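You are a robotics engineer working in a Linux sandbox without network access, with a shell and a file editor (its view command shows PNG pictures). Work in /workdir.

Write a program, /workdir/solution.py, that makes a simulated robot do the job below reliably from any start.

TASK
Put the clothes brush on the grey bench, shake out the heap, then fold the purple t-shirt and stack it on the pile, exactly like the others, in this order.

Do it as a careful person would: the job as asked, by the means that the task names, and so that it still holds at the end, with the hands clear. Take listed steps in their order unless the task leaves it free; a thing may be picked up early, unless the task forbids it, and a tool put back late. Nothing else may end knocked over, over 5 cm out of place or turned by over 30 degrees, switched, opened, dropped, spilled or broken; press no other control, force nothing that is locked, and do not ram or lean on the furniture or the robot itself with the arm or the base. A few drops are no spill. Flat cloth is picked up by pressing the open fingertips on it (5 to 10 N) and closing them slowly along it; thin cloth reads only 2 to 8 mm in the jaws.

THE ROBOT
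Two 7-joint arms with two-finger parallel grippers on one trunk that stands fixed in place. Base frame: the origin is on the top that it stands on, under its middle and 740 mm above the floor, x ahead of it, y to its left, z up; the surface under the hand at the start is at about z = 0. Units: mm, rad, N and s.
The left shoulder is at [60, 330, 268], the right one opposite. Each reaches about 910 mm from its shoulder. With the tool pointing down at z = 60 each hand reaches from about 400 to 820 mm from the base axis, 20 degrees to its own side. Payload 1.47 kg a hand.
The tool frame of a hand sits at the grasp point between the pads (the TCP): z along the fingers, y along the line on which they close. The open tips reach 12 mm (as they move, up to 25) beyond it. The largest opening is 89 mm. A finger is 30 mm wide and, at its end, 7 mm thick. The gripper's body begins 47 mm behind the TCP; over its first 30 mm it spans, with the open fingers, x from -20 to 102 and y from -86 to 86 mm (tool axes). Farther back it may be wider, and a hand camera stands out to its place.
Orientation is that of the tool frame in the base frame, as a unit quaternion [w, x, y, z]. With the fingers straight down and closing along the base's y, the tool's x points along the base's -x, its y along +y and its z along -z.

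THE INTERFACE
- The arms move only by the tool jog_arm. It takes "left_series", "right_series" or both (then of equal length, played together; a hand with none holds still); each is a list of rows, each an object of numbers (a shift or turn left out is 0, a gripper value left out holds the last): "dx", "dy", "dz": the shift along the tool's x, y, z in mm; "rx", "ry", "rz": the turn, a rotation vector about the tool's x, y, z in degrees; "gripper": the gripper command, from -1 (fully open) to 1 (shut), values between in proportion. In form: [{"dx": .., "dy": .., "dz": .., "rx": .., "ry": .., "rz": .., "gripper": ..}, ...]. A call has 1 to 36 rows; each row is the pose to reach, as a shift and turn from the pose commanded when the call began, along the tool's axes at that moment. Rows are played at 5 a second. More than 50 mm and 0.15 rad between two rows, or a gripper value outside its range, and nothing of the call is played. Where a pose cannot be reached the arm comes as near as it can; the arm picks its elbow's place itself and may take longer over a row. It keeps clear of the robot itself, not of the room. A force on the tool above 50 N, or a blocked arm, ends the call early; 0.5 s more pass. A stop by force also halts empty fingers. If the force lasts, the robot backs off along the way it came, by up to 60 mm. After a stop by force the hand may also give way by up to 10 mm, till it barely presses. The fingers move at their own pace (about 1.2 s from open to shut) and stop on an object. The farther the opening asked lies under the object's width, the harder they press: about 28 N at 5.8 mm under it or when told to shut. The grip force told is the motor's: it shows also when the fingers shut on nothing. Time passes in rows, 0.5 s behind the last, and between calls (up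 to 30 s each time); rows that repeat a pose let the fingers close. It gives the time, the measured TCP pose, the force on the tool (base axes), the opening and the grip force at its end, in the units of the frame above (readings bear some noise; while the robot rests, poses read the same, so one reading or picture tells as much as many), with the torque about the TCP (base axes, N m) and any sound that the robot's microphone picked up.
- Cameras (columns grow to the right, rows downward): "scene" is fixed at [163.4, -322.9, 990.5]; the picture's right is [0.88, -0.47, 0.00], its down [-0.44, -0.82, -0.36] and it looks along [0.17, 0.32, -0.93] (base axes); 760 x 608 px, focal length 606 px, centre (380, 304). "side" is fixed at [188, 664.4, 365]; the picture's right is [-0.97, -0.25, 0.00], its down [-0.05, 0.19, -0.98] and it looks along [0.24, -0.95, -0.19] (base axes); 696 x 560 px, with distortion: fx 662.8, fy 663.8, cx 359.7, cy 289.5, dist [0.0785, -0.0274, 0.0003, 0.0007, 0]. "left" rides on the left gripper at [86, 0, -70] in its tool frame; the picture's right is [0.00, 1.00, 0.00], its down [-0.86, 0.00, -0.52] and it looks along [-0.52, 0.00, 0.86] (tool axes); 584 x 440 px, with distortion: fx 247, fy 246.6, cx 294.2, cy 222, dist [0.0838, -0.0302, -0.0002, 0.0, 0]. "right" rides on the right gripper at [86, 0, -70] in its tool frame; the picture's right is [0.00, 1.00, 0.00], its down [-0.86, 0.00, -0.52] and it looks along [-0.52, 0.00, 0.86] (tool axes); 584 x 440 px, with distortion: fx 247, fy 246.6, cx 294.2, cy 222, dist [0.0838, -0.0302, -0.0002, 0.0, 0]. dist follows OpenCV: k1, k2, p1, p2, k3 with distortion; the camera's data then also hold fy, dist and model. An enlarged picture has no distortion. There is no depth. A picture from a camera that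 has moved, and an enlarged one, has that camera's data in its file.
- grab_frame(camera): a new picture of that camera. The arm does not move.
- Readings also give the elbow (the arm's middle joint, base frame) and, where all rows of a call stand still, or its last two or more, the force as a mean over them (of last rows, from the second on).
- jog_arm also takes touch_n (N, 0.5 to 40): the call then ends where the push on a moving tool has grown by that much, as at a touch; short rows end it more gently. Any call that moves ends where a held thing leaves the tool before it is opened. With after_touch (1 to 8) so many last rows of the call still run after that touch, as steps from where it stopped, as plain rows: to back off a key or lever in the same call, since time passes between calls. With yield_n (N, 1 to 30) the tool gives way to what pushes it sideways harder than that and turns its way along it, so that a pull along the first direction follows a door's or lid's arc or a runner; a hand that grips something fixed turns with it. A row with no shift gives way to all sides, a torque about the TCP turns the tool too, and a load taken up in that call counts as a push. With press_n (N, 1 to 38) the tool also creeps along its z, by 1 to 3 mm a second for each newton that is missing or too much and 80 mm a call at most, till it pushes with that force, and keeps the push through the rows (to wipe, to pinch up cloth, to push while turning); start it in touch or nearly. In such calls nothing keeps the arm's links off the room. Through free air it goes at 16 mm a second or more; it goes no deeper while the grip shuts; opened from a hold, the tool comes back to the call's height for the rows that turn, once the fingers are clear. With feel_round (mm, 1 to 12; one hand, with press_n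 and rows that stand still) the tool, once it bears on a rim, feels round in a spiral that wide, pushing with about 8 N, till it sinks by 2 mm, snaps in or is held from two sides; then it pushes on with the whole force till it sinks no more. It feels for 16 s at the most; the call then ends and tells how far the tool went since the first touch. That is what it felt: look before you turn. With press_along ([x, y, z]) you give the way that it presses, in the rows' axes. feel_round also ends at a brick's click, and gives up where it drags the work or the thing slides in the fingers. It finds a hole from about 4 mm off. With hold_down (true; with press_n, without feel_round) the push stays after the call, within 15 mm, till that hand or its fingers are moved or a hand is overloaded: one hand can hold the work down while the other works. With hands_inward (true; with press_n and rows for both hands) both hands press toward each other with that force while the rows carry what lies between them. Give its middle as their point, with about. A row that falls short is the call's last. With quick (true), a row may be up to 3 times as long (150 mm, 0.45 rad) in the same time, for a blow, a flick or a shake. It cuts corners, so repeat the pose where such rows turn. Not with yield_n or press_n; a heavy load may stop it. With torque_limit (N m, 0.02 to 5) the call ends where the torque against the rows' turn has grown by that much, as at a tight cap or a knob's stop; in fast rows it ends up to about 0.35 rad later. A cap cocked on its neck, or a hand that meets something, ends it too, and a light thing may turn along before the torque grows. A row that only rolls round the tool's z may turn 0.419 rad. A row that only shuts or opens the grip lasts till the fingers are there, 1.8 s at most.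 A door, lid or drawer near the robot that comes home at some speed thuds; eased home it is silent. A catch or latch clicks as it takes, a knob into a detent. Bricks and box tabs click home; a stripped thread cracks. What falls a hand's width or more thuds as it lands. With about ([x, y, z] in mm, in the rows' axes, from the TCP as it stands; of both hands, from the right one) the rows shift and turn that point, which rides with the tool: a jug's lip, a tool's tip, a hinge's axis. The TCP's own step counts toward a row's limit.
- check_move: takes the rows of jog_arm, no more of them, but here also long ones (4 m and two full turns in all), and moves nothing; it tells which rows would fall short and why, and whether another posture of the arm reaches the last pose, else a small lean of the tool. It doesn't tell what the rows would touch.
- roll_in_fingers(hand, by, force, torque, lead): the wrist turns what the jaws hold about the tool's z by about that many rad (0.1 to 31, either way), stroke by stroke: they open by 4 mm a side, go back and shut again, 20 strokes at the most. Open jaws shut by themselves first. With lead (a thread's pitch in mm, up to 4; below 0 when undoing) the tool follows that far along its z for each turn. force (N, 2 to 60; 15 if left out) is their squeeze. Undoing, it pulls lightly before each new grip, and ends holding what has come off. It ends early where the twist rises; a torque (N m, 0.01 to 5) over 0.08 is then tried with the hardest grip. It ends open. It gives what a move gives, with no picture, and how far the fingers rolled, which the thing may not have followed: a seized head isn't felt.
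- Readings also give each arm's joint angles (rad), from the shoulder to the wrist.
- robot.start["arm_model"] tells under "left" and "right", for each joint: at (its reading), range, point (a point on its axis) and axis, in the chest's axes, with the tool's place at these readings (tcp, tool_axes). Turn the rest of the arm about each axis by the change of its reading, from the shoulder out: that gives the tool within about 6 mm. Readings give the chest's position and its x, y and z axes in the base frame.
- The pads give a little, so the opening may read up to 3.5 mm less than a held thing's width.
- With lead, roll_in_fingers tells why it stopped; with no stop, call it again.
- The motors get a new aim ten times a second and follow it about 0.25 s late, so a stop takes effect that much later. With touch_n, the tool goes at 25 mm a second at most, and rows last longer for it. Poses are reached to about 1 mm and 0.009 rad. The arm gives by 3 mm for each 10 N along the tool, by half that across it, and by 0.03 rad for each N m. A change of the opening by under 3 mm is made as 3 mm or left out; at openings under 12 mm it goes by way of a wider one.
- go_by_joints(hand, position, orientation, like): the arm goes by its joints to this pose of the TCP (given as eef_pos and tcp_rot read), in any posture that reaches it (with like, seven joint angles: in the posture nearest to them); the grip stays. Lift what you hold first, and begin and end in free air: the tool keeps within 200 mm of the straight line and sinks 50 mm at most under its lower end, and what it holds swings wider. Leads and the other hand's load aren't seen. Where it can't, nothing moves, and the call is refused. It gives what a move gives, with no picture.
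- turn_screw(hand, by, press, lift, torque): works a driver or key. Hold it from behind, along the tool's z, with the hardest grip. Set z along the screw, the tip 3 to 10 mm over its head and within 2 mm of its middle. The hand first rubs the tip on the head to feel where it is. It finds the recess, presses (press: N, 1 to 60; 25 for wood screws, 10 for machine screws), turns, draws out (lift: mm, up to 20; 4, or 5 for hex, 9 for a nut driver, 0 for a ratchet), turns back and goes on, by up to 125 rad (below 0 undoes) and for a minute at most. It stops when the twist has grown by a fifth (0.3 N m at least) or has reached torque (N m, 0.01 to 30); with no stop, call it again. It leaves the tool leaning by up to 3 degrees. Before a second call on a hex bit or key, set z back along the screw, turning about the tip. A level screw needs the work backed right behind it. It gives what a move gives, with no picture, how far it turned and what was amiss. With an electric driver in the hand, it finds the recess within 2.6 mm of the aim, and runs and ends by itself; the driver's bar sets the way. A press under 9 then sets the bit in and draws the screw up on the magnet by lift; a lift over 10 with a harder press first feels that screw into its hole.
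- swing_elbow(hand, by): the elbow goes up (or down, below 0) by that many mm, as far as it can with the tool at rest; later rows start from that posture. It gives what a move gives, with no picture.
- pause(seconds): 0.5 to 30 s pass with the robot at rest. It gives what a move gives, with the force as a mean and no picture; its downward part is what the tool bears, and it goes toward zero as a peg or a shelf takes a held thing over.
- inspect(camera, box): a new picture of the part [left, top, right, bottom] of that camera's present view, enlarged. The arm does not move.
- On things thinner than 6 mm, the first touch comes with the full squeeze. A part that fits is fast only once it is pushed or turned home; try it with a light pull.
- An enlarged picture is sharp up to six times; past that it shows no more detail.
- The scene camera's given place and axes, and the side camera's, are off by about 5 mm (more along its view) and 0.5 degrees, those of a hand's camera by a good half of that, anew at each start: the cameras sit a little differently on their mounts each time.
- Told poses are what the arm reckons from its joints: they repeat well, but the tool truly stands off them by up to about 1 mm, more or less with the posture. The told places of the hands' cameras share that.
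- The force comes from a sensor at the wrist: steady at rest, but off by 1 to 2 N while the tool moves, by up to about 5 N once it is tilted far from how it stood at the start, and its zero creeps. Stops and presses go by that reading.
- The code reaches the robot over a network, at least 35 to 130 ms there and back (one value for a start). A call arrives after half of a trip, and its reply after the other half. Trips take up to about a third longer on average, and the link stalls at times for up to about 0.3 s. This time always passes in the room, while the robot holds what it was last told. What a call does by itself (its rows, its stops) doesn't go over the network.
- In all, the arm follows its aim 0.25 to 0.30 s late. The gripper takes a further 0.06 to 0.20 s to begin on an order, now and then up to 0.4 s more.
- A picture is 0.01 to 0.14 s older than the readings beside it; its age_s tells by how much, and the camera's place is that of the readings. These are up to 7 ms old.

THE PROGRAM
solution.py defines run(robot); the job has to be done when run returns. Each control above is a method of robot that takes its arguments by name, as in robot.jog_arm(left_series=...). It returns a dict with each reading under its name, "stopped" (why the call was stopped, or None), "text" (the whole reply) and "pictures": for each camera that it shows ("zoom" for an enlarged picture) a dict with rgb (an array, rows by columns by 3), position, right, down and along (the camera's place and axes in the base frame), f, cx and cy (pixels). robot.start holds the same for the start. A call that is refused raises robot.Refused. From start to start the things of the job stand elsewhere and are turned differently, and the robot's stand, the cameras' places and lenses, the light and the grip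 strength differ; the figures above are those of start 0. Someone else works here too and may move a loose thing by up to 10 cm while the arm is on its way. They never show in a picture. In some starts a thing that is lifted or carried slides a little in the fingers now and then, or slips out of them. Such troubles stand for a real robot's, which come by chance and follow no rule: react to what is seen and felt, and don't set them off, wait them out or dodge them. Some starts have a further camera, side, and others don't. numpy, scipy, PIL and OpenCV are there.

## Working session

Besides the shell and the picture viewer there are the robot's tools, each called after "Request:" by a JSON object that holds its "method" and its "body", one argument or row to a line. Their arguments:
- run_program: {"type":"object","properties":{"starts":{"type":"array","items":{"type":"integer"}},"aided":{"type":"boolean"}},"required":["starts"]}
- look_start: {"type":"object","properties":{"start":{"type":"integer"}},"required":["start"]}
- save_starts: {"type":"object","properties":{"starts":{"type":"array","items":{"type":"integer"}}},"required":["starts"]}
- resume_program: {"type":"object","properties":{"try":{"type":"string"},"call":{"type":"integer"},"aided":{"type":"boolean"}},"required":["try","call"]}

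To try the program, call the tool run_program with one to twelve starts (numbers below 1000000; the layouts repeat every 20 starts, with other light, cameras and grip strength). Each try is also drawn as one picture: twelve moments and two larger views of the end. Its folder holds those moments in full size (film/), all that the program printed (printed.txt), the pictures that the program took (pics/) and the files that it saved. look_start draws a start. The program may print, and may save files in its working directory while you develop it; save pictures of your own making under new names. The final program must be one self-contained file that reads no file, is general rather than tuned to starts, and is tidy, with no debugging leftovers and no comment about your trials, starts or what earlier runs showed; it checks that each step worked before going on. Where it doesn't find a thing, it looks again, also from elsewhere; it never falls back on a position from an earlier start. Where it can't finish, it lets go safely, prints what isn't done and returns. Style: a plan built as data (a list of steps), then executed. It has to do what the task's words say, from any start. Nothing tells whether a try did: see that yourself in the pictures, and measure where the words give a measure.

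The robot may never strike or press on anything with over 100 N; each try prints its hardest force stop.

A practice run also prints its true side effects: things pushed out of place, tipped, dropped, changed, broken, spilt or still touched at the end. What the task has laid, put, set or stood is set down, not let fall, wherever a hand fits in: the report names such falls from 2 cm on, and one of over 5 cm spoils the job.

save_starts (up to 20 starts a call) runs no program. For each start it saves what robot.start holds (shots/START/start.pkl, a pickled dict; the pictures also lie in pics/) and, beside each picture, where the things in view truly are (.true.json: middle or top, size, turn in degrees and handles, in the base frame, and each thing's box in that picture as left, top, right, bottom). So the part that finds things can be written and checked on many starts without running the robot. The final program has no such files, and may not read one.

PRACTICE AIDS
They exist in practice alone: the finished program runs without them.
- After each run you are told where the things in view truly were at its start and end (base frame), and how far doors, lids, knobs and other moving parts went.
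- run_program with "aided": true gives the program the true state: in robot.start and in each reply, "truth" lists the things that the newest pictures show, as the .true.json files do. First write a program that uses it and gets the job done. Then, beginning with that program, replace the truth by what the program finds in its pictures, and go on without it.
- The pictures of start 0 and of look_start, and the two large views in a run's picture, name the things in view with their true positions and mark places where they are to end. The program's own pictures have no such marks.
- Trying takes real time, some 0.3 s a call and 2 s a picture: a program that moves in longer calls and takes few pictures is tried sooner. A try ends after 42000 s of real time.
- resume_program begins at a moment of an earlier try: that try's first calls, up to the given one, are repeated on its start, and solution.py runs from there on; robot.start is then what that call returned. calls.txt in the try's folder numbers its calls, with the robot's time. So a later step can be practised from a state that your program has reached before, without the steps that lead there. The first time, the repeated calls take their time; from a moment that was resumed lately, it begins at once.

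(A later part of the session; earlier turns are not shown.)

Request:
{"method": "run_program", "body": {
  "starts": [0,1,2,3,6,7,10,13,14,15,17,18],
  "aided": true
}}

```text
start 0: the program crashed; ended at 107 s after 48 calls; force stops 0; side effects: tee is still touched; picture: runs/006_start0/film.png
truly, at the start (base frame, mm): clothes brush middle [345.0, -422.0, 59.0], turned -9.0 degrees; grey bench top [345.0, -253.0, 0.0], turned -90.0 degrees; purple t-shirt middle [337.0, -20.0, 44.0], its own corners (two of the hem, then the upper outer ends) [[243.0, -28.0, 3.0], [347.0, -2.0, 2.0], [256.0, -145.0, 12.0], [268.0, 39.0, 1.0]], the middle of its top edge [446.0, -52.0, 4.0], 12% lying open; laundry tray middle [478.0, 282.0, 25.0], turned -161.0 degrees; folded pink t-shirt middle [363.0, -523.0, 34.0], turned -92.0 degrees; folded grey t-shirt middle [379.0, -522.0, 14.0], turned -95.0 degrees; shirt board middle [369.0, -519.0, 3.0], turned -93.0 degrees
truly, at the end (base frame, mm): grey bench top [345.0, -253.0, 0.0], turned -90.0 degrees; purple t-shirt middle [303.0, 260.0, 204.0], its own corners (two of the hem, then the upper outer ends) [[275.0, 108.0, 2.0], [380.0, 241.0, 4.0], [319.0, 281.0, 486.0], [344.0, 177.0, 32.0]], the middle of its top edge [370.0, 295.0, 365.0], 8% lying open; folded pink t-shirt middle [363.0, -523.0, 34.0], turned -92.0 degrees; folded grey t-shirt middle [379.0, -522.0, 14.0], turned -95.0 degrees; shirt board middle [369.0, -519.0, 3.0], turned -93.0 degrees; laundry tray middle [364.0, -559.0, 69.0], turned 178.0 degrees
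Traceback (most recent call last):
  File "solution.py", line 172, in run
    tip, into = tip_of(pts, [0, -1]); L = np.linalg.norm(tip - b.pos('left')[:2]) + 540; log('rope', L, tip)
                ~~~~~~^^^^^^^^^^^^^^
  File "solution.py", line 85, in tip_of
    d = unit(d); s = pts @ d; tip = pts[s > s.max() - 4].mean(0)
                                            ~~~~~^^
ValueError: zero-size array to reduction operation maximum which has no identity

start 1: the program crashed; ended at 132 s after 67 calls; force stops 0; side effects: wash basket was pushed out of place; tee is still touched; picture: runs/006_start1/film.png
truly, at the start (base frame, mm): clothes brush middle [396.0, -383.0, 59.0], turned -11.0 degrees; grey bench top [345.0, -253.0, 0.0], turned -90.0 degrees; purple t-shirt middle [353.0, -65.0, 44.0], its own corners (two of the hem, then the upper outer ends) [[447.0, -58.0, 3.0], [343.0, -84.0, 2.0], [434.0, 59.0, 12.0], [422.0, -125.0, 1.0]], the middle of its top edge [244.0, -34.0, 4.0], 12% lying open; laundry tray middle [401.0, 203.0, 25.0], turned 177.0 degrees; folded pink t-shirt middle [409.0, -484.0, 34.0], turned -94.0 degrees; folded grey t-shirt middle [426.0, -486.0, 14.0], turned -97.0 degrees; shirt board middle [416.0, -480.0, 3.0], turned -95.0 degrees
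truly, at the end (base frame, mm): grey bench top [345.0, -253.0, 0.0], turned -90.0 degrees; purple t-shirt middle [306.0, 262.0, 245.0], its own corners (two of the hem, then the upper outer ends) [[296.0, 380.0, 226.0], [377.0, 261.0, 480.0], [256.0, 336.0, 143.0], [391.0, 180.0, 1.0]], the middle of its top edge [309.0, 263.0, 11.0], 11% lying open; folded pink t-shirt middle [410.0, -484.0, 34.0], turned -94.0 degrees; folded grey t-shirt middle [426.0, -486.0, 14.0], turned -97.0 degrees; laundry tray middle [408.0, -521.0, 69.0], turned 176.0 degrees; shirt board middle [416.0, -480.0, 3.0], turned -95.0 degrees
Traceback (most recent call last):
  File "solution.py", line 172, in run
    tip, into = tip_of(pts, [0, -1]); L = np.linalg.norm(tip - b.pos('left')[:2]) + 540; log('rope', L, tip)
                ~~~~~~^^^^^^^^^^^^^^
  File "solution.py", line 85, in tip_of
    d = unit(d); s = pts @ d; tip = pts[s > s.max() - 4].mean(0)
                                            ~~~~~^^
ValueError: zero-size array to reduction operation maximum which has no identity

start 2: the program crashed; ended at 121 s after 48 calls; force stops 0; side effects: tee is still touched; picture: runs/006_start2/film.png
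truly, at the start (base frame, mm): clothes brush middle [362.0, -379.0, 59.0], turned 10.0 degrees; grey bench top [345.0, -203.0, 0.0], turned -90.0 degrees; purple t-shirt middle [353.0, -15.0, 44.0], its own corners (two of the hem, then the upper outer ends) [[447.0, -8.0, 3.0], [343.0, -34.0, 2.0], [434.0, 109.0, 12.0], [422.0, -75.0, 1.0]], the middle of its top edge [244.0, 16.0, 4.0], 12% lying open; laundry tray middle [402.0, 306.0, 25.0], turned -153.0 degrees; folded pink t-shirt middle [412.0, -468.0, 34.0], turned -73.0 degrees; folded grey t-shirt middle [423.0, -459.0, 14.0], turned -76.0 degrees; shirt board middle [417.0, -462.0, 3.0], turned -74.0 degrees
truly, at the end (base frame, mm): clothes brush middle [575.0, -763.0, 15.0], turned 0.0 degrees; grey bench top [345.0, -203.0, 0.0], turned -90.0 degrees; purple t-shirt middle [297.0, 271.0, 231.0], its own corners (two of the hem, then the upper outer ends) [[264.0, 213.0, 47.0], [238.0, 194.0, 2.0], [348.0, 298.0, 69.0], [358.0, 281.0, 537.0]], the middle of its top edge [337.0, 307.0, 454.0], 7% lying open; folded pink t-shirt middle [412.0, -468.0, 34.0], turned -73.0 degrees; folded grey t-shirt middle [423.0, -459.0, 14.0], turned -76.0 degrees; laundry tray middle [410.0, -504.0, 69.0], turned -163.0 degrees; shirt board middle [417.0, -462.0, 3.0], turned -74.0 degrees
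Traceback (most recent call last):
  File "solution.py", line 172, in run
    tip, into = tip_of(pts, [0, -1]); L = np.linalg.norm(tip - b.pos('left')[:2]) + 540; log('rope', L, tip)
                ~~~~~~^^^^^^^^^^^^^^
  File "solution.py", line 85, in tip_of
    d = unit(d); s = pts @ d; tip = pts[s > s.max() - 4].mean(0)
                                            ~~~~~^^
ValueError: zero-size array to reduction operation maximum which has no identity

start 3: the program ran to its end; ended at 195 s after 99 calls; force stops 1, the hardest at 50 N; side effects: none; picture: runs/006_start3/film.png
truly, at the start (base frame, mm): clothes brush middle [324.0, -326.0, 59.0], turned -2.0 degrees; grey bench top [295.0, -153.0, 0.0], turned -90.0 degrees; purple t-shirt middle [302.0, 59.0, 54.0], its own corners (two of the hem, then the upper outer ends) [[384.0, 20.0, 2.0], [360.0, 38.0, 2.0], [390.0, 107.0, 26.0], [379.0, 100.0, 1.0]], the middle of its top edge [273.0, 68.0, 87.0], 10% lying open; laundry tray middle [343.0, 330.0, 25.0], turned 168.0 degrees; folded pink t-shirt middle [354.0, -423.0, 34.0], turned -85.0 degrees; folded grey t-shirt middle [369.0, -413.0, 14.0], turned -88.0 degrees; shirt board middle [360.0, -419.0, 3.0], turned -86.0 degrees
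truly, at the end (base frame, mm): clothes brush middle [524.0, -714.0, 15.0], turned 0.0 degrees; grey bench top [295.0, -153.0, 0.0], turned -90.0 degrees; purple t-shirt middle [593.0, 151.0, 11.0], its own corners (two of the hem, then the upper outer ends) [[614.0, -195.0, 12.0], [461.0, 72.0, 17.0], [640.0, 509.0, 7.0], [395.0, 8.0, 1.0]], the middle of its top edge [489.0, 354.0, 2.0], 44% lying open; folded pink t-shirt middle [354.0, -423.0, 34.0], turned -85.0 degrees

start 6: the program crashed; ended at 164 s after 83 calls; force stops 0; side effects: tee is still touched; picture: runs/006_start6/film.png
truly, at the start (base frame, mm): clothes brush middle [322.0, -316.0, 59.0], turned 8.0 degrees; grey bench top [295.0, -153.0, 0.0], turned -90.0 degrees; purple t-shirt middle [303.0, 34.0, 44.0], its own corners (two of the hem, then the upper outer ends) [[397.0, 42.0, 3.0], [293.0, 16.0, 2.0], [384.0, 159.0, 12.0], [372.0, -25.0, 1.0]], the middle of its top edge [194.0, 66.0, 4.0], 12% lying open; folded pink t-shirt middle [368.0, -406.0, 34.0], turned -75.0 degrees; folded grey t-shirt middle [380.0, -396.0, 14.0], turned -78.0 degrees; shirt board middle [373.0, -401.0, 3.0], turned -76.0 degrees; laundry tray middle [443.0, 338.0, 25.0], turned 171.0 degrees
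truly, at the end (base frame, mm): grey bench top [295.0, -153.0, 0.0], turned -90.0 degrees; purple t-shirt middle [485.0, 204.0, 32.0], its own corners (two of the hem, then the upper outer ends) [[522.0, 348.0, 1.0], [570.0, 470.0, 85.0], [186.0, 262.0, 3.0], [539.0, -82.0, 38.0]], the middle of its top edge [394.0, -51.0, 2.0], 49% lying open
Traceback (most recent call last):
  File "solution.py", line 192, in run
    pick_tip(h, s1[:2], [-1, 0])
    ~~~~~~~~^^^^^^^^^^^^^^^^^^^^
  File "solution.py", line 144, in pick_tip
    if pinch(h, tip + into * (25 + 12 * k), into): return tip
       ~~~~~^^^^^^^^^^^^^^^^^^^^^^^^^^^^^^^^^^^^^
  File "solution.py", line 135, in pinch
    b.play({h: down_ + [(P(g0), R, gap(g0))] + [(P(g0 * (1 - max(0, i - .7) / n)), R, gap(g0 * (1 - i / n))) for i in range(1, n + 1)] + [(P(0, 1.5), R, 1.), (P(0, 2), R, 1.)]}, 'pinch')
    ~~~~~~^^^^^^^^^^^^^^^^^^^^^^^^^^^^^^^^^^^^^^^^^^^^^^^^^^^^^^^^^^^^^^^^^^^^^^^^^^^^^^^^^^^^^^^^^^^^^^^^^^^^^^^^^^^^^^^^^^^^^^^^^^^^^^^^^^^^^^^^^^^^^^^^^^^^^^^^^^^^^^^^^^^^^^^^^^^^^^^^
  File "solution.py", line 48, in play
    s.last = s.r.jog_arm(**a, **kw); s.log(tag)
             ~~~~~~~~~~~^^^^^^^^^^^
Refused: row 1 steps farther than a row can; nothing moved

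start 7: the program ran to its end; ended at 165 s after 79 calls; force stops 0; side effects: tee is still touched; picture: runs/006_start7/film.png
truly, at the start (base frame, mm): clothes brush middle [337.0, -364.0, 59.0], turned -15.0 degrees; grey bench top [245.0, -203.0, 0.0], turned -90.0 degrees; purple t-shirt middle [252.0, 9.0, 54.0], its own corners (two of the hem, then the upper outer ends) [[335.0, -30.0, 2.0], [310.0, -12.0, 2.0], [340.0, 57.0, 26.0], [329.0, 50.0, 1.0]], the middle of its top edge [223.0, 18.0, 87.0], 10% lying open; laundry tray middle [372.0, 302.0, 25.0], turned 164.0 degrees; folded pink t-shirt middle [345.0, -465.0, 34.0], turned -98.0 degrees; folded grey t-shirt middle [361.0, -466.0, 14.0], turned -100.0 degrees
truly, at the end (base frame, mm): grey bench top [245.0, -203.0, 0.0], turned -90.0 degrees; purple t-shirt middle [457.0, 102.0, 79.0], its own corners (two of the hem, then the upper outer ends) [[201.0, 300.0, 4.0], [263.0, -130.0, 13.0], [500.0, -218.0, 170.0], [514.0, 439.0, 180.0]], the middle of its top edge [526.0, 104.0, 47.0], 47% lying open; folded pink t-shirt middle [345.0, -465.0, 34.0], turned -98.0 degrees; folded grey t-shirt middle [361.0, -466.0, 14.0], turned -100.0 degrees; shirt board middle [352.0, -462.0, 3.0], turned -99.0 degrees; laundry tray middle [348.0, -503.0, 69.0], turned 172.0 degrees

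start 10: the program crashed; ended at 96 s after 48 calls; force stops 1, the hardest at 50 N; side effects: tee is still touched; picture: runs/006_start10/film.png
truly, at the start (base frame, mm): clothes brush middle [379.0, -331.0, 59.0], turned -20.0 degrees; grey bench top [295.0, -203.0, 0.0], turned -90.0 degrees; purple t-shirt middle [303.0, -16.0, 44.0], its own corners (two of the hem, then the upper outer ends) [[397.0, -8.0, 3.0], [293.0, -34.0, 2.0], [384.0, 109.0, 12.0], [372.0, -75.0, 1.0]], the middle of its top edge [194.0, 16.0, 4.0], 12% lying open; folded pink t-shirt middle [378.0, -433.0, 34.0], turned -103.0 degrees; folded grey t-shirt middle [393.0, -429.0, 14.0], turned -105.0 degrees; shirt board middle [385.0, -431.0, 3.0], turned -104.0 degrees; laundry tray middle [318.0, 335.0, 25.0], turned 175.0 degrees
truly, at the end (base frame, mm): clothes brush middle [339.0, -350.0, 58.0], turned -10.0 degrees; grey bench top [295.0, -203.0, 0.0], turned -90.0 degrees; purple t-shirt middle [316.0, 261.0, 217.0], its own corners (two of the hem, then the upper outer ends) [[280.0, 212.0, 34.0], [285.0, 181.0, 1.0], [396.0, 259.0, 50.0], [348.0, 279.0, 528.0]], the middle of its top edge [371.0, 299.0, 428.0], 8% lying open; folded pink t-shirt middle [378.0, -433.0, 34.0], turned -103.0 degrees; laundry tray middle [380.0, -470.0, 84.0], turned 167.0 degrees; folded grey t-shirt middle [393.0, -429.0, 14.0], turned -105.0 degrees; shirt board middle [386.0, -431.0, 3.0], turned -104.0 degrees
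Traceback (most recent call last):
  File "solution.py", line 172, in run
    tip, into = tip_of(pts, [0, -1]); L = np.linalg.norm(tip - b.pos('left')[:2]) + 540; log('rope', L, tip)
                ~~~~~~^^^^^^^^^^^^^^
  File "solution.py", line 85, in tip_of
    d = unit(d); s = pts @ d; tip = pts[s > s.max() - 4].mean(0)
                                            ~~~~~^^
ValueError: zero-size array to reduction operation maximum which has no identity

start 13: the program ran to its end; ended at 153 s after 79 calls; force stops 0; side effects: tee is still touched; picture: runs/006_start13/film.png
truly, at the start (base frame, mm): clothes brush middle [331.0, -261.0, 59.0], turned 12.0 degrees; grey bench top [345.0, -103.0, 0.0], turned -90.0 degrees; purple t-shirt middle [353.0, 85.0, 44.0], its own corners (two of the hem, then the upper outer ends) [[447.0, 92.0, 3.0], [343.0, 66.0, 2.0], [434.0, 209.0, 12.0], [422.0, 25.0, 1.0]], the middle of its top edge [244.0, 116.0, 4.0], 12% lying open; folded pink t-shirt middle [384.0, -348.0, 34.0], turned -71.0 degrees; folded grey t-shirt middle [395.0, -342.0, 14.0], turned -73.0 degrees; laundry tray middle [367.0, 392.0, 25.0], turned -169.0 degrees; shirt board middle [389.0, -342.0, 3.0], turned -72.0 degrees
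truly, at the end (base frame, mm): clothes brush middle [257.0, -297.0, 58.0], turned 38.0 degrees; grey bench top [345.0, -103.0, 0.0], turned -90.0 degrees; purple t-shirt middle [507.0, 227.0, 81.0], its own corners (two of the hem, then the upper outer ends) [[322.0, 13.0, 2.0], [358.0, 456.0, 2.0], [518.0, 524.0, 101.0], [547.0, -63.0, 165.0]], the middle of its top edge [476.0, 207.0, 21.0], 34% lying open; folded pink t-shirt middle [384.0, -348.0, 34.0], turned -71.0 degrees; folded grey t-shirt middle [395.0, -342.0, 14.0], turned -73.0 degrees; shirt board middle [389.0, -342.0, 3.0], turned -72.0 degrees; laundry tray middle [385.0, -403.0, 82.0], turned -162.0 degrees

start 14: the program ran to its end; ended at 172 s after 76 calls; force stops 0; side effects: tee is still touched; picture: runs/006_start14/film.png
truly, at the start (base frame, mm): clothes brush middle [345.0, -404.0, 59.0], turned 9.0 degrees; grey bench top [295.0, -253.0, 0.0], turned -90.0 degrees; purple t-shirt middle [303.0, -66.0, 44.0], its own corners (two of the hem, then the upper outer ends) [[397.0, -58.0, 3.0], [293.0, -84.0, 2.0], [384.0, 59.0, 12.0], [372.0, -125.0, 1.0]], the middle of its top edge [194.0, -34.0, 4.0], 12% lying open; orange cloth middle [306.0, -827.0, 20.0], its own corners [[250.0, -777.0, 1.0], [215.0, -842.0, 8.0], [403.0, -859.0, 1.0], [354.0, -735.0, 1.0]], 23% lying open; folded pink t-shirt middle [393.0, -494.0, 34.0], turned -74.0 degrees; folded grey t-shirt middle [404.0, -484.0, 14.0], turned -77.0 degrees; shirt board middle [398.0, -488.0, 3.0], turned -75.0 degrees
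truly, at the end (base frame, mm): grey bench top [295.0, -253.0, 0.0], turned -90.0 degrees; purple t-shirt middle [502.0, 87.0, 86.0], its own corners (two of the hem, then the upper outer ends) [[311.0, -112.0, 2.0], [363.0, 331.0, 2.0], [538.0, 364.0, 157.0], [533.0, -218.0, 177.0]], the middle of its top edge [479.0, 57.0, 13.0], 33% lying open; folded pink t-shirt middle [393.0, -494.0, 34.0], turned -74.0 degrees; folded grey t-shirt middle [404.0, -484.0, 14.0], turned -77.0 degrees; shirt board middle [398.0, -488.0, 3.0], turned -75.0 degrees; laundry tray middle [395.0, -532.0, 69.0], turned -164.0 degrees

start 15: the program crashed; ended at 104 s after 48 calls; force stops 0; side effects: tee is still touched; picture: runs/006_start15/film.png
truly, at the start (base frame, mm): clothes brush middle [309.0, -259.0, 59.0], turned 1.0 degrees; grey bench top [295.0, -103.0, 0.0], turned -90.0 degrees; purple t-shirt middle [303.0, 84.0, 44.0], its own corners (two of the hem, then the upper outer ends) [[397.0, 92.0, 3.0], [293.0, 66.0, 2.0], [384.0, 209.0, 12.0], [372.0, 25.0, 1.0]], the middle of its top edge [194.0, 116.0, 4.0], 12% lying open; folded pink t-shirt middle [345.0, -354.0, 34.0], turned -81.0 degrees; folded grey t-shirt middle [359.0, -339.0, 14.0], turned -84.0 degrees; shirt board middle [351.0, -349.0, 3.0], turned -83.0 degrees; laundry tray middle [418.0, 451.0, 25.0], turned -168.0 degrees
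truly, at the end (base frame, mm): clothes brush middle [525.0, -662.0, 15.0], turned 0.0 degrees; grey bench top [295.0, -103.0, 0.0], turned -90.0 degrees; purple t-shirt middle [304.0, 318.0, 227.0], its own corners (two of the hem, then the upper outer ends) [[279.0, 286.0, 33.0], [240.0, 193.0, 2.0], [373.0, 355.0, 64.0], [366.0, 330.0, 518.0]], the middle of its top edge [364.0, 352.0, 440.0], 7% lying open; folded pink t-shirt middle [345.0, -354.0, 34.0], turned -81.0 degrees; folded grey t-shirt middle [359.0, -339.0, 14.0], turned -84.0 degrees; laundry tray middle [346.0, -399.0, 69.0], turned -171.0 degrees; shirt board middle [351.0, -349.0, 3.0], turned -83.0 degrees
Traceback (most recent call last):
  File "solution.py", line 172, in run
    tip, into = tip_of(pts, [0, -1]); L = np.linalg.norm(tip - b.pos('left')[:2]) + 540; log('rope', L, tip)
                ~~~~~~^^^^^^^^^^^^^^
  File "solution.py", line 85, in tip_of
    d = unit(d); s = pts @ d; tip = pts[s > s.max() - 4].mean(0)
                                            ~~~~~^^
ValueError: zero-size array to reduction operation maximum which has no identity

start 17: the program crashed; ended at 135 s after 65 calls; force stops 0; side effects: tee is still touched; picture: runs/006_start17/film.png
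truly, at the start (base frame, mm): clothes brush middle [401.0, -300.0, 59.0], turned -21.0 degrees; grey bench top [345.0, -153.0, 0.0], turned -90.0 degrees; purple t-shirt middle [353.0, 35.0, 44.0], its own corners (two of the hem, then the upper outer ends) [[447.0, 42.0, 3.0], [343.0, 16.0, 2.0], [434.0, 159.0, 12.0], [422.0, -25.0, 1.0]], the middle of its top edge [244.0, 66.0, 4.0], 12% lying open; laundry tray middle [409.0, 368.0, 25.0], turned 153.0 degrees; folded pink t-shirt middle [397.0, -402.0, 34.0], turned -104.0 degrees; folded grey t-shirt middle [412.0, -396.0, 14.0], turned -107.0 degrees; shirt board middle [404.0, -399.0, 3.0], turned -105.0 degrees
truly, at the end (base frame, mm): clothes brush middle [575.0, -714.0, 15.0], turned 0.0 degrees; grey bench top [345.0, -153.0, 0.0], turned -90.0 degrees; purple t-shirt middle [317.0, 288.0, 287.0], its own corners (two of the hem, then the upper outer ends) [[360.0, 310.0, 384.0], [398.0, 275.0, 237.0], [375.0, 250.0, 476.0], [253.0, 324.0, 2.0]], the middle of its top edge [327.0, 330.0, 330.0], 8% lying open; folded pink t-shirt middle [397.0, -402.0, 34.0], turned -104.0 degrees; folded grey t-shirt middle [412.0, -396.0, 14.0], turned -107.0 degrees; laundry tray middle [397.0, -439.0, 69.0], turned 166.0 degrees; shirt board middle [404.0, -399.0, 3.0], turned -105.0 degrees
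solution.py:7: RuntimeWarning: invalid value encountered in divide
  v = np.asarray(v, float); return v / np.linalg.norm(v)
Traceback (most recent call last):
  File "solution.py", line 172, in run
    tip, into = tip_of(pts, [0, -1]); L = np.linalg.norm(tip - b.pos('left')[:2]) + 540; log('rope', L, tip)
                ~~~~~~^^^^^^^^^^^^^^
  File "solution.py", line 85, in tip_of
    d = unit(d); s = pts @ d; tip = pts[s > s.max() - 4].mean(0)
                                            ~~~~~^^
ValueError: zero-size array to reduction operation maximum which has no identity

start 18: the program ran to its end; ended at 184 s after 99 calls; force stops 0; side effects: none; picture: runs/006_start18/film.png
truly, at the start (base frame, mm): clothes brush middle [363.0, -345.0, 59.0], turned -10.0 degrees; grey bench top [295.0, -203.0, 0.0], turned -90.0 degrees; purple t-shirt middle [302.0, 9.0, 54.0], its own corners (two of the hem, then the upper outer ends) [[384.0, -30.0, 2.0], [360.0, -12.0, 2.0], [390.0, 57.0, 26.0], [379.0, 50.0, 1.0]], the middle of its top edge [273.0, 18.0, 87.0], 10% lying open; laundry tray middle [437.0, 322.0, 25.0], turned -172.0 degrees; folded pink t-shirt middle [380.0, -445.0, 34.0], turned -92.0 degrees; folded grey t-shirt middle [397.0, -445.0, 14.0], turned -95.0 degrees; shirt board middle [387.0, -441.0, 3.0], turned -94.0 degrees
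truly, at the end (base frame, mm): grey bench top [295.0, -203.0, 0.0], turned -90.0 degrees; purple t-shirt middle [340.0, 387.0, 28.0], its own corners (two of the hem, then the upper outer ends) [[325.0, 259.0, 2.0], [641.0, 369.0, 15.0], [276.0, 461.0, 40.0], [238.0, 305.0, 1.0]], the middle of its top edge [282.0, 471.0, 1.0], 25% lying open; folded pink t-shirt middle [380.0, -445.0, 34.0], turned -92.0 degrees; laundry tray middle [379.0, -481.0, 69.0], turned 178.0 degrees; folded grey t-shirt middle [397.0, -445.0, 14.0], turned -95.0 degrees
```

```bash
cd /workdir; for d in runs/006*; do echo == $d $(grep -E '^(style|rope|WIDTH|held)' $d/log.txt | cut -c1-40 | xargs) $(grep clk $d/log.txt | tail -1 | cut -c1-22); done
```

```text
== runs/006_start0 style A [2263s clk 106.4] move
== runs/006_start1 style B rope 719.7219853831693 [216.01253764 140 [3391s clk 131.8] move
== runs/006_start10 style A [1957s clk 95.9] move
== runs/006_start13 style B rope 754.9187373158281 [227.75073211 138 rope 724.8245876771506 [206.65980701 188 WIDTH 588.4 held {left: 2, right: 3} [3717s clk 152.2] move
== runs/006_start14 style C rope 725.2359022173594 [248.00993391 114 rope 725.1273159127092 [233.3986652 122 WIDTH 574.9 held {left: 2, right: 3} [4032s clk 171.4] move
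== runs/006_start15 style D [2545s clk 103.9] move
== runs/006_start17 style D rope 717.2604084549737 [207.30586244 153 [3281s clk 135.1] move
== runs/006_start18 style C rope 722.6031148693052 [246.98102187 117 rope 782.8627782542185 [271.28365141 43 WIDTH 671.1 held {left: 2, right: 0} WIDTH 541.7 [4002s clk 184.0] move
== runs/006_start2 style C [3082s clk 120.6] move
== runs/006_start3 style A rope 727.6043855023029 [255.23716522 107 rope 731.7799589991814 [260.56355454 101 WIDTH 582.5 held {left: 3, right: 0} WIDTH 683.6 [4138s clk 194.6] move
== runs/006_start6 style D rope 771.5290024483566 [265.06241404 57 rope 731.4585510581808 [203.98279163 136 WIDTH 605.7 held {left: 1, right: 3} [3849s clk 163.4] move
== runs/006_start7 style B rope 813.7958465133811 [298.91087344 8 rope 781.8284104101796 [225.79724005 61 WIDTH 671.4 held {left: 3, right: 2} [3810s clk 164.4] move
```

```bash
cd /workdir
for s in 3 18 7 6; do ls runs/006_start$s/pics | grep png | tail -n +5 | xargs; done; cut -c1-125 runs/006_start3/log.txt | sed -n '22,75p' | sed 's/stop=None | //'
```

```text
005_left.png 006_right.png 041_side.png 046_scene.png 048_left.png 057_side.png 061_right.png 062_side.png 069_left.png 078_side.png 081_right.png 082_side.png 090_scene.png 091_side.png 094_scene.png 095_side.png 100_left.png 108_scene.png 109_side.png 113_scene.png 114_side.png 117_scene.png 118_left.png 119_right.png 120_side.png
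005_left.png 006_right.png 042_side.png 047_scene.png 049_left.png 058_side.png 062_right.png 063_side.png 070_left.png 079_side.png 082_right.png 083_side.png 090_scene.png 091_side.png 094_scene.png 095_side.png 100_left.png 108_scene.png 109_side.png 113_scene.png 114_side.png 117_scene.png 118_left.png 119_right.png 120_side.png
005_left.png 006_right.png 041_side.png 046_scene.png 048_left.png 058_side.png 061_right.png 062_side.png 070_left.png 080_side.png 083_right.png 084_side.png 093_scene.png 094_side.png 097_scene.png 098_side.png
005_left.png 006_right.png 041_side.png 046_scene.png 048_left.png 057_side.png 060_right.png 061_side.png 069_left.png 077_side.png 081_right.png 082_side.png 089_scene.png 090_side.png 093_scene.png 094_side.png 099_right.png
[73s clk 49.9] move l [200.0, 598.7, 348.8] F[0.2, -0.2, 0.1] gap 88.8 g0.1 | r [362.7, -572.3, 259.9] F[0.4, 0.6
[76s clk 51.9] move l [330.8, 329.4, 330.1] F[0.3, 0.0, 0.2] gap 88.8 g0.2 | r [300.3, -449.5, 330.0] F[0.0, 0.5,
[78s clk 54.1] move l [302.4, 60.3, 229.8] F[0.2, -0.2, -0.1] gap 88.8 g0.0 | r [300.7, -449.8, 330.2] F[0.1, 0.2
[112s clk 55.5] move l [301.1, 59.7, 126.1] F[-0.2, -0.3, 0.3] gap 88.8 g0.1 | r [300.6, -449.8, 330.2] F[0.1, 0.
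[1262s clk 79.3] close l [300.9, 58.4, 128.1] F[0.0, 0.1, 0.3] gap 4.8 g28.2 | r [300.7, -449.8, 330.2] F[-0.3, 0
[1328s clk 80.7] move l [268.7, -90.1, 386.3] F[0.1, 0.3, -0.8] gap 4.4 g27.9 | r [300.6, -449.8, 330.3] F[0.0, 0
[1379s clk 82.1] move l [271.0, -88.4, 699.2] F[0.8, 0.4, -1.4] gap 4.4 g28.0 | r [300.7, -449.7, 330.2] F[-0.1, 
[1436s clk 83.7] shake l [268.9, -89.6, 699.8] F[0.3, 0.7, -1.3] gap 4.4 g28.1 | r [300.7, -449.8, 330.2] F[-0.1,
pic side ([[298.0, -197.0, 174.0], [373.0, -70.0, 87.0], [261.0, -48.0, 269.0], [370.0, -120.0, 523.0]], [334.0, -105.0, 598.
[1606s clk 88.2] line l [330.7, 378.9, 70.0] F[0.1, -0.3, 0.4] gap 4.4 g28.5 | r [300.7, -449.8, 330.2] F[-0.2, 0
[1665s clk 89.8] grip l [330.5, 378.9, 69.8] F[0.2, -0.1, 0.1] gap 69.6 g0.1 | r [300.7, -449.8, 330.2] F[-0.2, 0
[1705s clk 91.0] move l [330.9, 378.9, 270.2] F[-0.1, 0.0, 0.1] gap 69.6 g0.1 | r [300.7, -449.8, 330.2] F[-0.1, 
pic scene ([[313.0, -48.0, 6.0], [335.0, -68.0, 10.0], [268.0, 158.0, 1.0], [361.0, 357.0, 1.0]], [288.0, 377.0, 23.0], 0.25)
[1710s clk 92.5] move l [236.2, 123.6, 251.0] F[0.2, 0.0, 0.1] gap 74.8 g0.1 | r [300.6, -449.8, 330.2] F[-0.1, 0
pic left ([[313.0, -48.0, 6.0], [335.0, -68.0, 10.0], [268.0, 158.0, 1.0], [361.0, 357.0, 1.0]], [288.0, 377.0, 23.0], 0.25)
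tip [344. -70.] [-0.04  1.  ]
[1712s clk 94.2] move l [343.1, -45.1, 74.7] F[0.4, 0.1, 0.0] gap 59.6 g0.1 | r [300.5, -450.0, 330.1] F[0.1, 0.1
[1931s clk 99.1] pinch l [343.9, -45.2, 29.3] F[0.4, 1.1, 7.0] gap 5.2 g27.5 | r [300.4, -449.7, 330.1] F[0.1, 0.
[2003s clk 100.3] lift l [341.8, -43.6, 77.3] F[0.2, 0.2, 0.2] gap 4.8 g27.9 | r [300.5, -449.7, 330.1] F[0.2, -0
[2089s clk 102.1] move l [270.3, -60.5, 494.3] F[0.3, 0.3, -0.8] gap 4.8 g27.9 | r [300.5, -449.6, 330.1] F[0.2, 
[2179s clk 104.5] move l [270.0, -60.8, 899.6] F[0.7, 1.1, -1.1] gap 4.8 g27.9 | r [300.5, -449.7, 330.1] F[0.4, 
[2270s clk 107.0] shake l [270.0, -59.5, 901.3] F[1.0, 0.8, -1.2] gap 4.8 g27.7 | r [300.5, -449.7, 330.1] F[0.1,
pic side ([[281.0, -85.0, 901.0], [278.0, -75.0, 915.0], [260.0, -97.0, 352.0], [302.0, -20.0, 335.0]], [302.0, -92.0, 217.0]
[2392s clk 110.3] line l [328.2, 280.4, 539.8] F[0.8, 0.4, -0.9] gap 4.4 g27.9 | r [300.5, -449.7, 330.1] F[0.2, 
[2447s clk 111.9] move l [328.3, 280.1, 540.1] F[0.8, 0.4, -0.8] gap 4.4 g27.6 | r [279.3, -189.7, 251.2] F[0.4, 
pic right ([[350.0, 278.0, 521.0], [351.0, 279.0, 538.0], [289.0, 204.0, 14.0], [250.0, 281.0, 1.0]], [321.0, 142.0, 2.0], 0.
pic side ([[350.0, 278.0, 521.0], [351.0, 279.0, 538.0], [289.0, 204.0, 14.0], [250.0, 281.0, 1.0]], [321.0, 142.0, 2.0], 0.1
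rope 727.6043855023029 [255.23716522 107.3075591 ]
[2538s clk 114.2] move l [328.4, 280.1, 540.0] F[0.9, 0.3, -0.6] gap 4.4 g28.4 | r [302.8, -450.0, 329.6] F[0.1, 
[2660s clk 117.0] line l [328.7, 380.2, 70.1] F[0.4, -0.2, 1.2] gap 4.4 g27.1 | r [302.7, -450.0, 329.5] F[0.3, 0
[2747s clk 118.9] grip l [328.6, 380.1, 69.9] F[0.5, -0.1, 0.3] gap 69.6 g0.0 | r [302.7, -450.1, 329.6] F[0.2, 0
[2794s clk 120.1] move l [329.5, 379.5, 269.8] F[0.6, -0.4, -0.3] gap 70.0 g0.1 | r [302.7, -450.1, 329.6] F[0.1,
[2823s clk 121.5] move l [195.9, 145.0, 251.5] F[0.4, 0.2, 0.2] gap 74.8 g0.1 | r [302.6, -450.0, 329.6] F[0.0, 0
pic left ([[339.0, 350.0, 52.0], [352.0, 375.0, 38.0], [291.0, 203.0, 12.0], [251.0, 281.0, 1.0]], [321.0, 142.0, 2.0], 0.21)
tip [252. 104.] [-0.14  0.99]
[2825s clk 122.8] move l [248.3, 127.4, 74.5] F[0.4, 0.1, -0.2] gap 60.0 g0.1 | r [302.5, -450.0, 329.6] F[0.0, -
[2976s clk 127.8] pinch l [249.5, 127.6, 27.3] F[-0.8, -0.8, 6.2] gap 4.4 g28.1 | r [302.6, -449.6, 329.4] F[0.0,
[3018s clk 129.3] lift l [248.5, 130.4, 79.3] F[0.3, -0.1, -0.4] gap 4.4 g27.8 | r [302.6, -449.5, 329.4] F[-0.3,
[3062s clk 130.9] move l [269.8, -59.8, 494.4] F[0.3, -0.3, -1.0] gap 4.4 g27.4 | r [302.6, -449.6, 329.5] F[0.0,
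[3109s clk 133.3] move l [267.6, -60.0, 899.4] F[0.9, 1.1, -1.1] gap 4.4 g28.2 | r [302.7, -449.6, 329.4] F[0.1, 
[3143s clk 135.1] shake l [269.7, -60.3, 899.9] F[0.9, 1.1, -1.2] gap 4.4 g28.0 | r [302.8, -449.7, 329.3] F[0.1,
pic side ([[243.0, -130.0, 229.0], [321.0, -46.0, 163.0], [299.0, -157.0, 492.0], [225.0, -151.0, 651.0]], [286.0, -114.0, 87
[3229s clk 139.0] line l [327.2, 281.4, 541.3] F[1.0, 0.5, -0.7] gap 4.0 g27.8 | r [302.8, -449.8, 329.3] F[0.0, 
[3272s clk 141.2] move l [327.3, 281.4, 541.3] F[1.0, 0.4, -0.7] gap 4.0 g27.9 | r [280.3, -191.0, 249.8] F[0.1, 
pic right ([[277.0, 103.0, 2.0], [307.0, 139.0, 2.0], [393.0, 301.0, 101.0], [391.0, 237.0, 261.0]], [372.0, 294.0, 484.0], 0
pic side ([[277.0, 103.0, 2.0], [307.0, 139.0, 2.0], [393.0, 302.0, 101.0], [391.0, 238.0, 261.0]], [372.0, 294.0, 484.0], 0.
rope 731.7799589991814 [260.56355454 101.60623058]
[3316s clk 143.4] move l [327.2, 281.4, 541.3] F[0.8, 0.6, -0.7] gap 4.0 g27.8 | r [242.0, 119.0, 75.6] F[0.4, 0.
[3448s clk 148.7] pinch l [327.2, 281.4, 541.3] F[0.8, 0.6, -0.8] gap 4.0 g28.1 | r [243.0, 119.5, 29.5] F[1.1, 0
[3473s clk 149.9] lift l [327.2, 281.4, 541.2] F[0.9, 0.5, -0.8] gap 4.0 g27.8 | r [240.6, 115.9, 76.3] F[-0.1, -
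[3522s clk 152.7] move l [260.6, 442.9, 621.1] F[1.4, -2.0, -0.5] gap 4.4 g28.2 | r [261.0, -120.6, 620.0] F[0.0,
[3546s clk 154.1] move stop=stopped in row 4 (left hand): the force on the tool changed by as much as was asked; the commande
WIDTH 582.5
pic scene ([[268.0, -119.0, 576.0], [275.0, -117.0, 267.0], [277.0, 379.0, 185.0], [293.0, 288.0, 393.0]], [302.0, 463.0, 563
```

```bash
cd /workdir; ls; ls runs; cat dev/lib0.py
```

```text
__pycache__
dev
pics
runs
shots
solution.py
start0
tab.py
002_start4
003_start0
004_start0
004_start10
004_start3
004_start7
005_start0
005_start3
005_start4
006_start0
006_start1
006_start10
006_start13
006_start14
006_start15
006_start17
006_start18
006_start2
006_start3
006_start6
006_start7
import time, math
import numpy as np
import cv2
from scipy.spatial.transform import Rotation as Rot

def unit(v):
    v = np.asarray(v, float); return v / np.linalg.norm(v)
def q2R(q): return Rot.from_quat([q[1], q[2], q[3], q[0]]).as_matrix()
def R2q(R):
    q = Rot.from_matrix(R).as_quat(); return [float(q[3]), float(q[0]), float(q[1]), float(q[2])]
def frame(z, x):
    z = unit(z); x = np.asarray(x, float); x = unit(x - z * (x @ z))
    return np.column_stack([x, np.cross(z, x), z])
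def down(yaw=0.0):
    a = math.radians(yaw); return frame([0, 0, -1], [-math.cos(a), -math.sin(a), 0])

LOG = open('log.txt', 'w')
def log(*a):
    print(*a, file=LOG, flush=True)
SG = {'left': 1, 'right': -1}
def other(h): return 'left' if h == 'right' else 'right'
def tool(heading, tilt=0.):
    a, t = math.radians(heading), math.radians(tilt); u = np.array([math.cos(a), math.sin(a), 0])
    return frame(u * math.sin(t) + [0, 0, -math.cos(t)], u * math.cos(t) + [0, 0, math.sin(t)])
def gap(mm): return float(np.clip(1 - 2 * mm / 89., -1, 1))

class Bot:
    def __init__(s, robot):
        s.r = robot; s.last = robot.start; s.t0 = time.time()
    def pos(s, h): return np.array(s.last[h + '_eef_pos'], float)
    def rot(s, h): return q2R(s.last[h + '_tcp_rot'])
    def log(s, tag):
        l = s.last
        log(f"[{time.time()-s.t0:.0f}s clk {l['clock']}] {tag} stop={l['stopped']}", *[f"| {h[0]} {l[h+'_eef_pos']} F{l[h+'_force']} gap {l[h+'_finger_gap']} g{l[h+'_grip_force']}" for h in ('left','right')])
    def play(s, paths, tag='', **kw):
        """paths: hand -> list of (pos, R, grip or None)"""
        n = len(next(iter(paths.values())))
        for i in range(0, n, 36):
            a = {}
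            for h, path in paths.items():
                p0, R0 = s.pos(h), s.rot(h); rows = []
                for p, R, g in path[i:i+36]:
                    d = R0.T @ (p - p0); r = np.degrees(Rot.from_matrix(R0.T @ R).as_rotvec())
                    row = dict(zip(('dx','dy','dz','rx','ry','rz'), map(float, [*d, *r])))
                    if g is not None: row['gripper'] = float(g)
                    rows.append(row)
                a[h + '_series'] = rows
            s.last = s.r.jog_arm(**a, **kw); s.log(tag)
            if s.last['stopped']: break
        return s.last
    def move(s, step=45., astep=0.13, tag='move', hold=0, grip=None, kw={}, **targets):
        n = 1; T = {}
        for h, t in targets.items():
            p, R = t if isinstance(t, tuple) else (t, None)
            p = s.pos(h) if p is None else np.array(p, float); R = s.rot(h) if R is None else R
            rv = Rot.from_matrix(s.rot(h).T @ R).as_rotvec()
            n = max(n, math.ceil(np.linalg.norm(p - s.pos(h)) / step), math.ceil(np.linalg.norm(rv) / astep))
            T[h] = (p, rv)
        paths = {h: [(s.pos(h) + (p - s.pos(h)) * min(1, i / n), s.rot(h) @ Rot.from_rotvec(rv * min(1, i / n)).as_matrix(), grip) for i in range(1, n + 1 + hold)] for h, (p, rv) in T.items()}
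        return s.play(paths, tag, **kw)
    def grip(s, g, *hands, n=1, **kw):
        return s.play({h: [(s.pos(h), s.rot(h), g)] * n for h in hands}, 'grip', **kw)
    def pic(s, cam):
        t = time.time(); r = s.r.grab_frame(camera=cam)
        log(f'pic {cam}', *[(t['own_corners'], t['neck'], t['lies_open']) for t in r.get('truth', []) if 'purple' in t['name']])
        return r['pictures'][cam]
```

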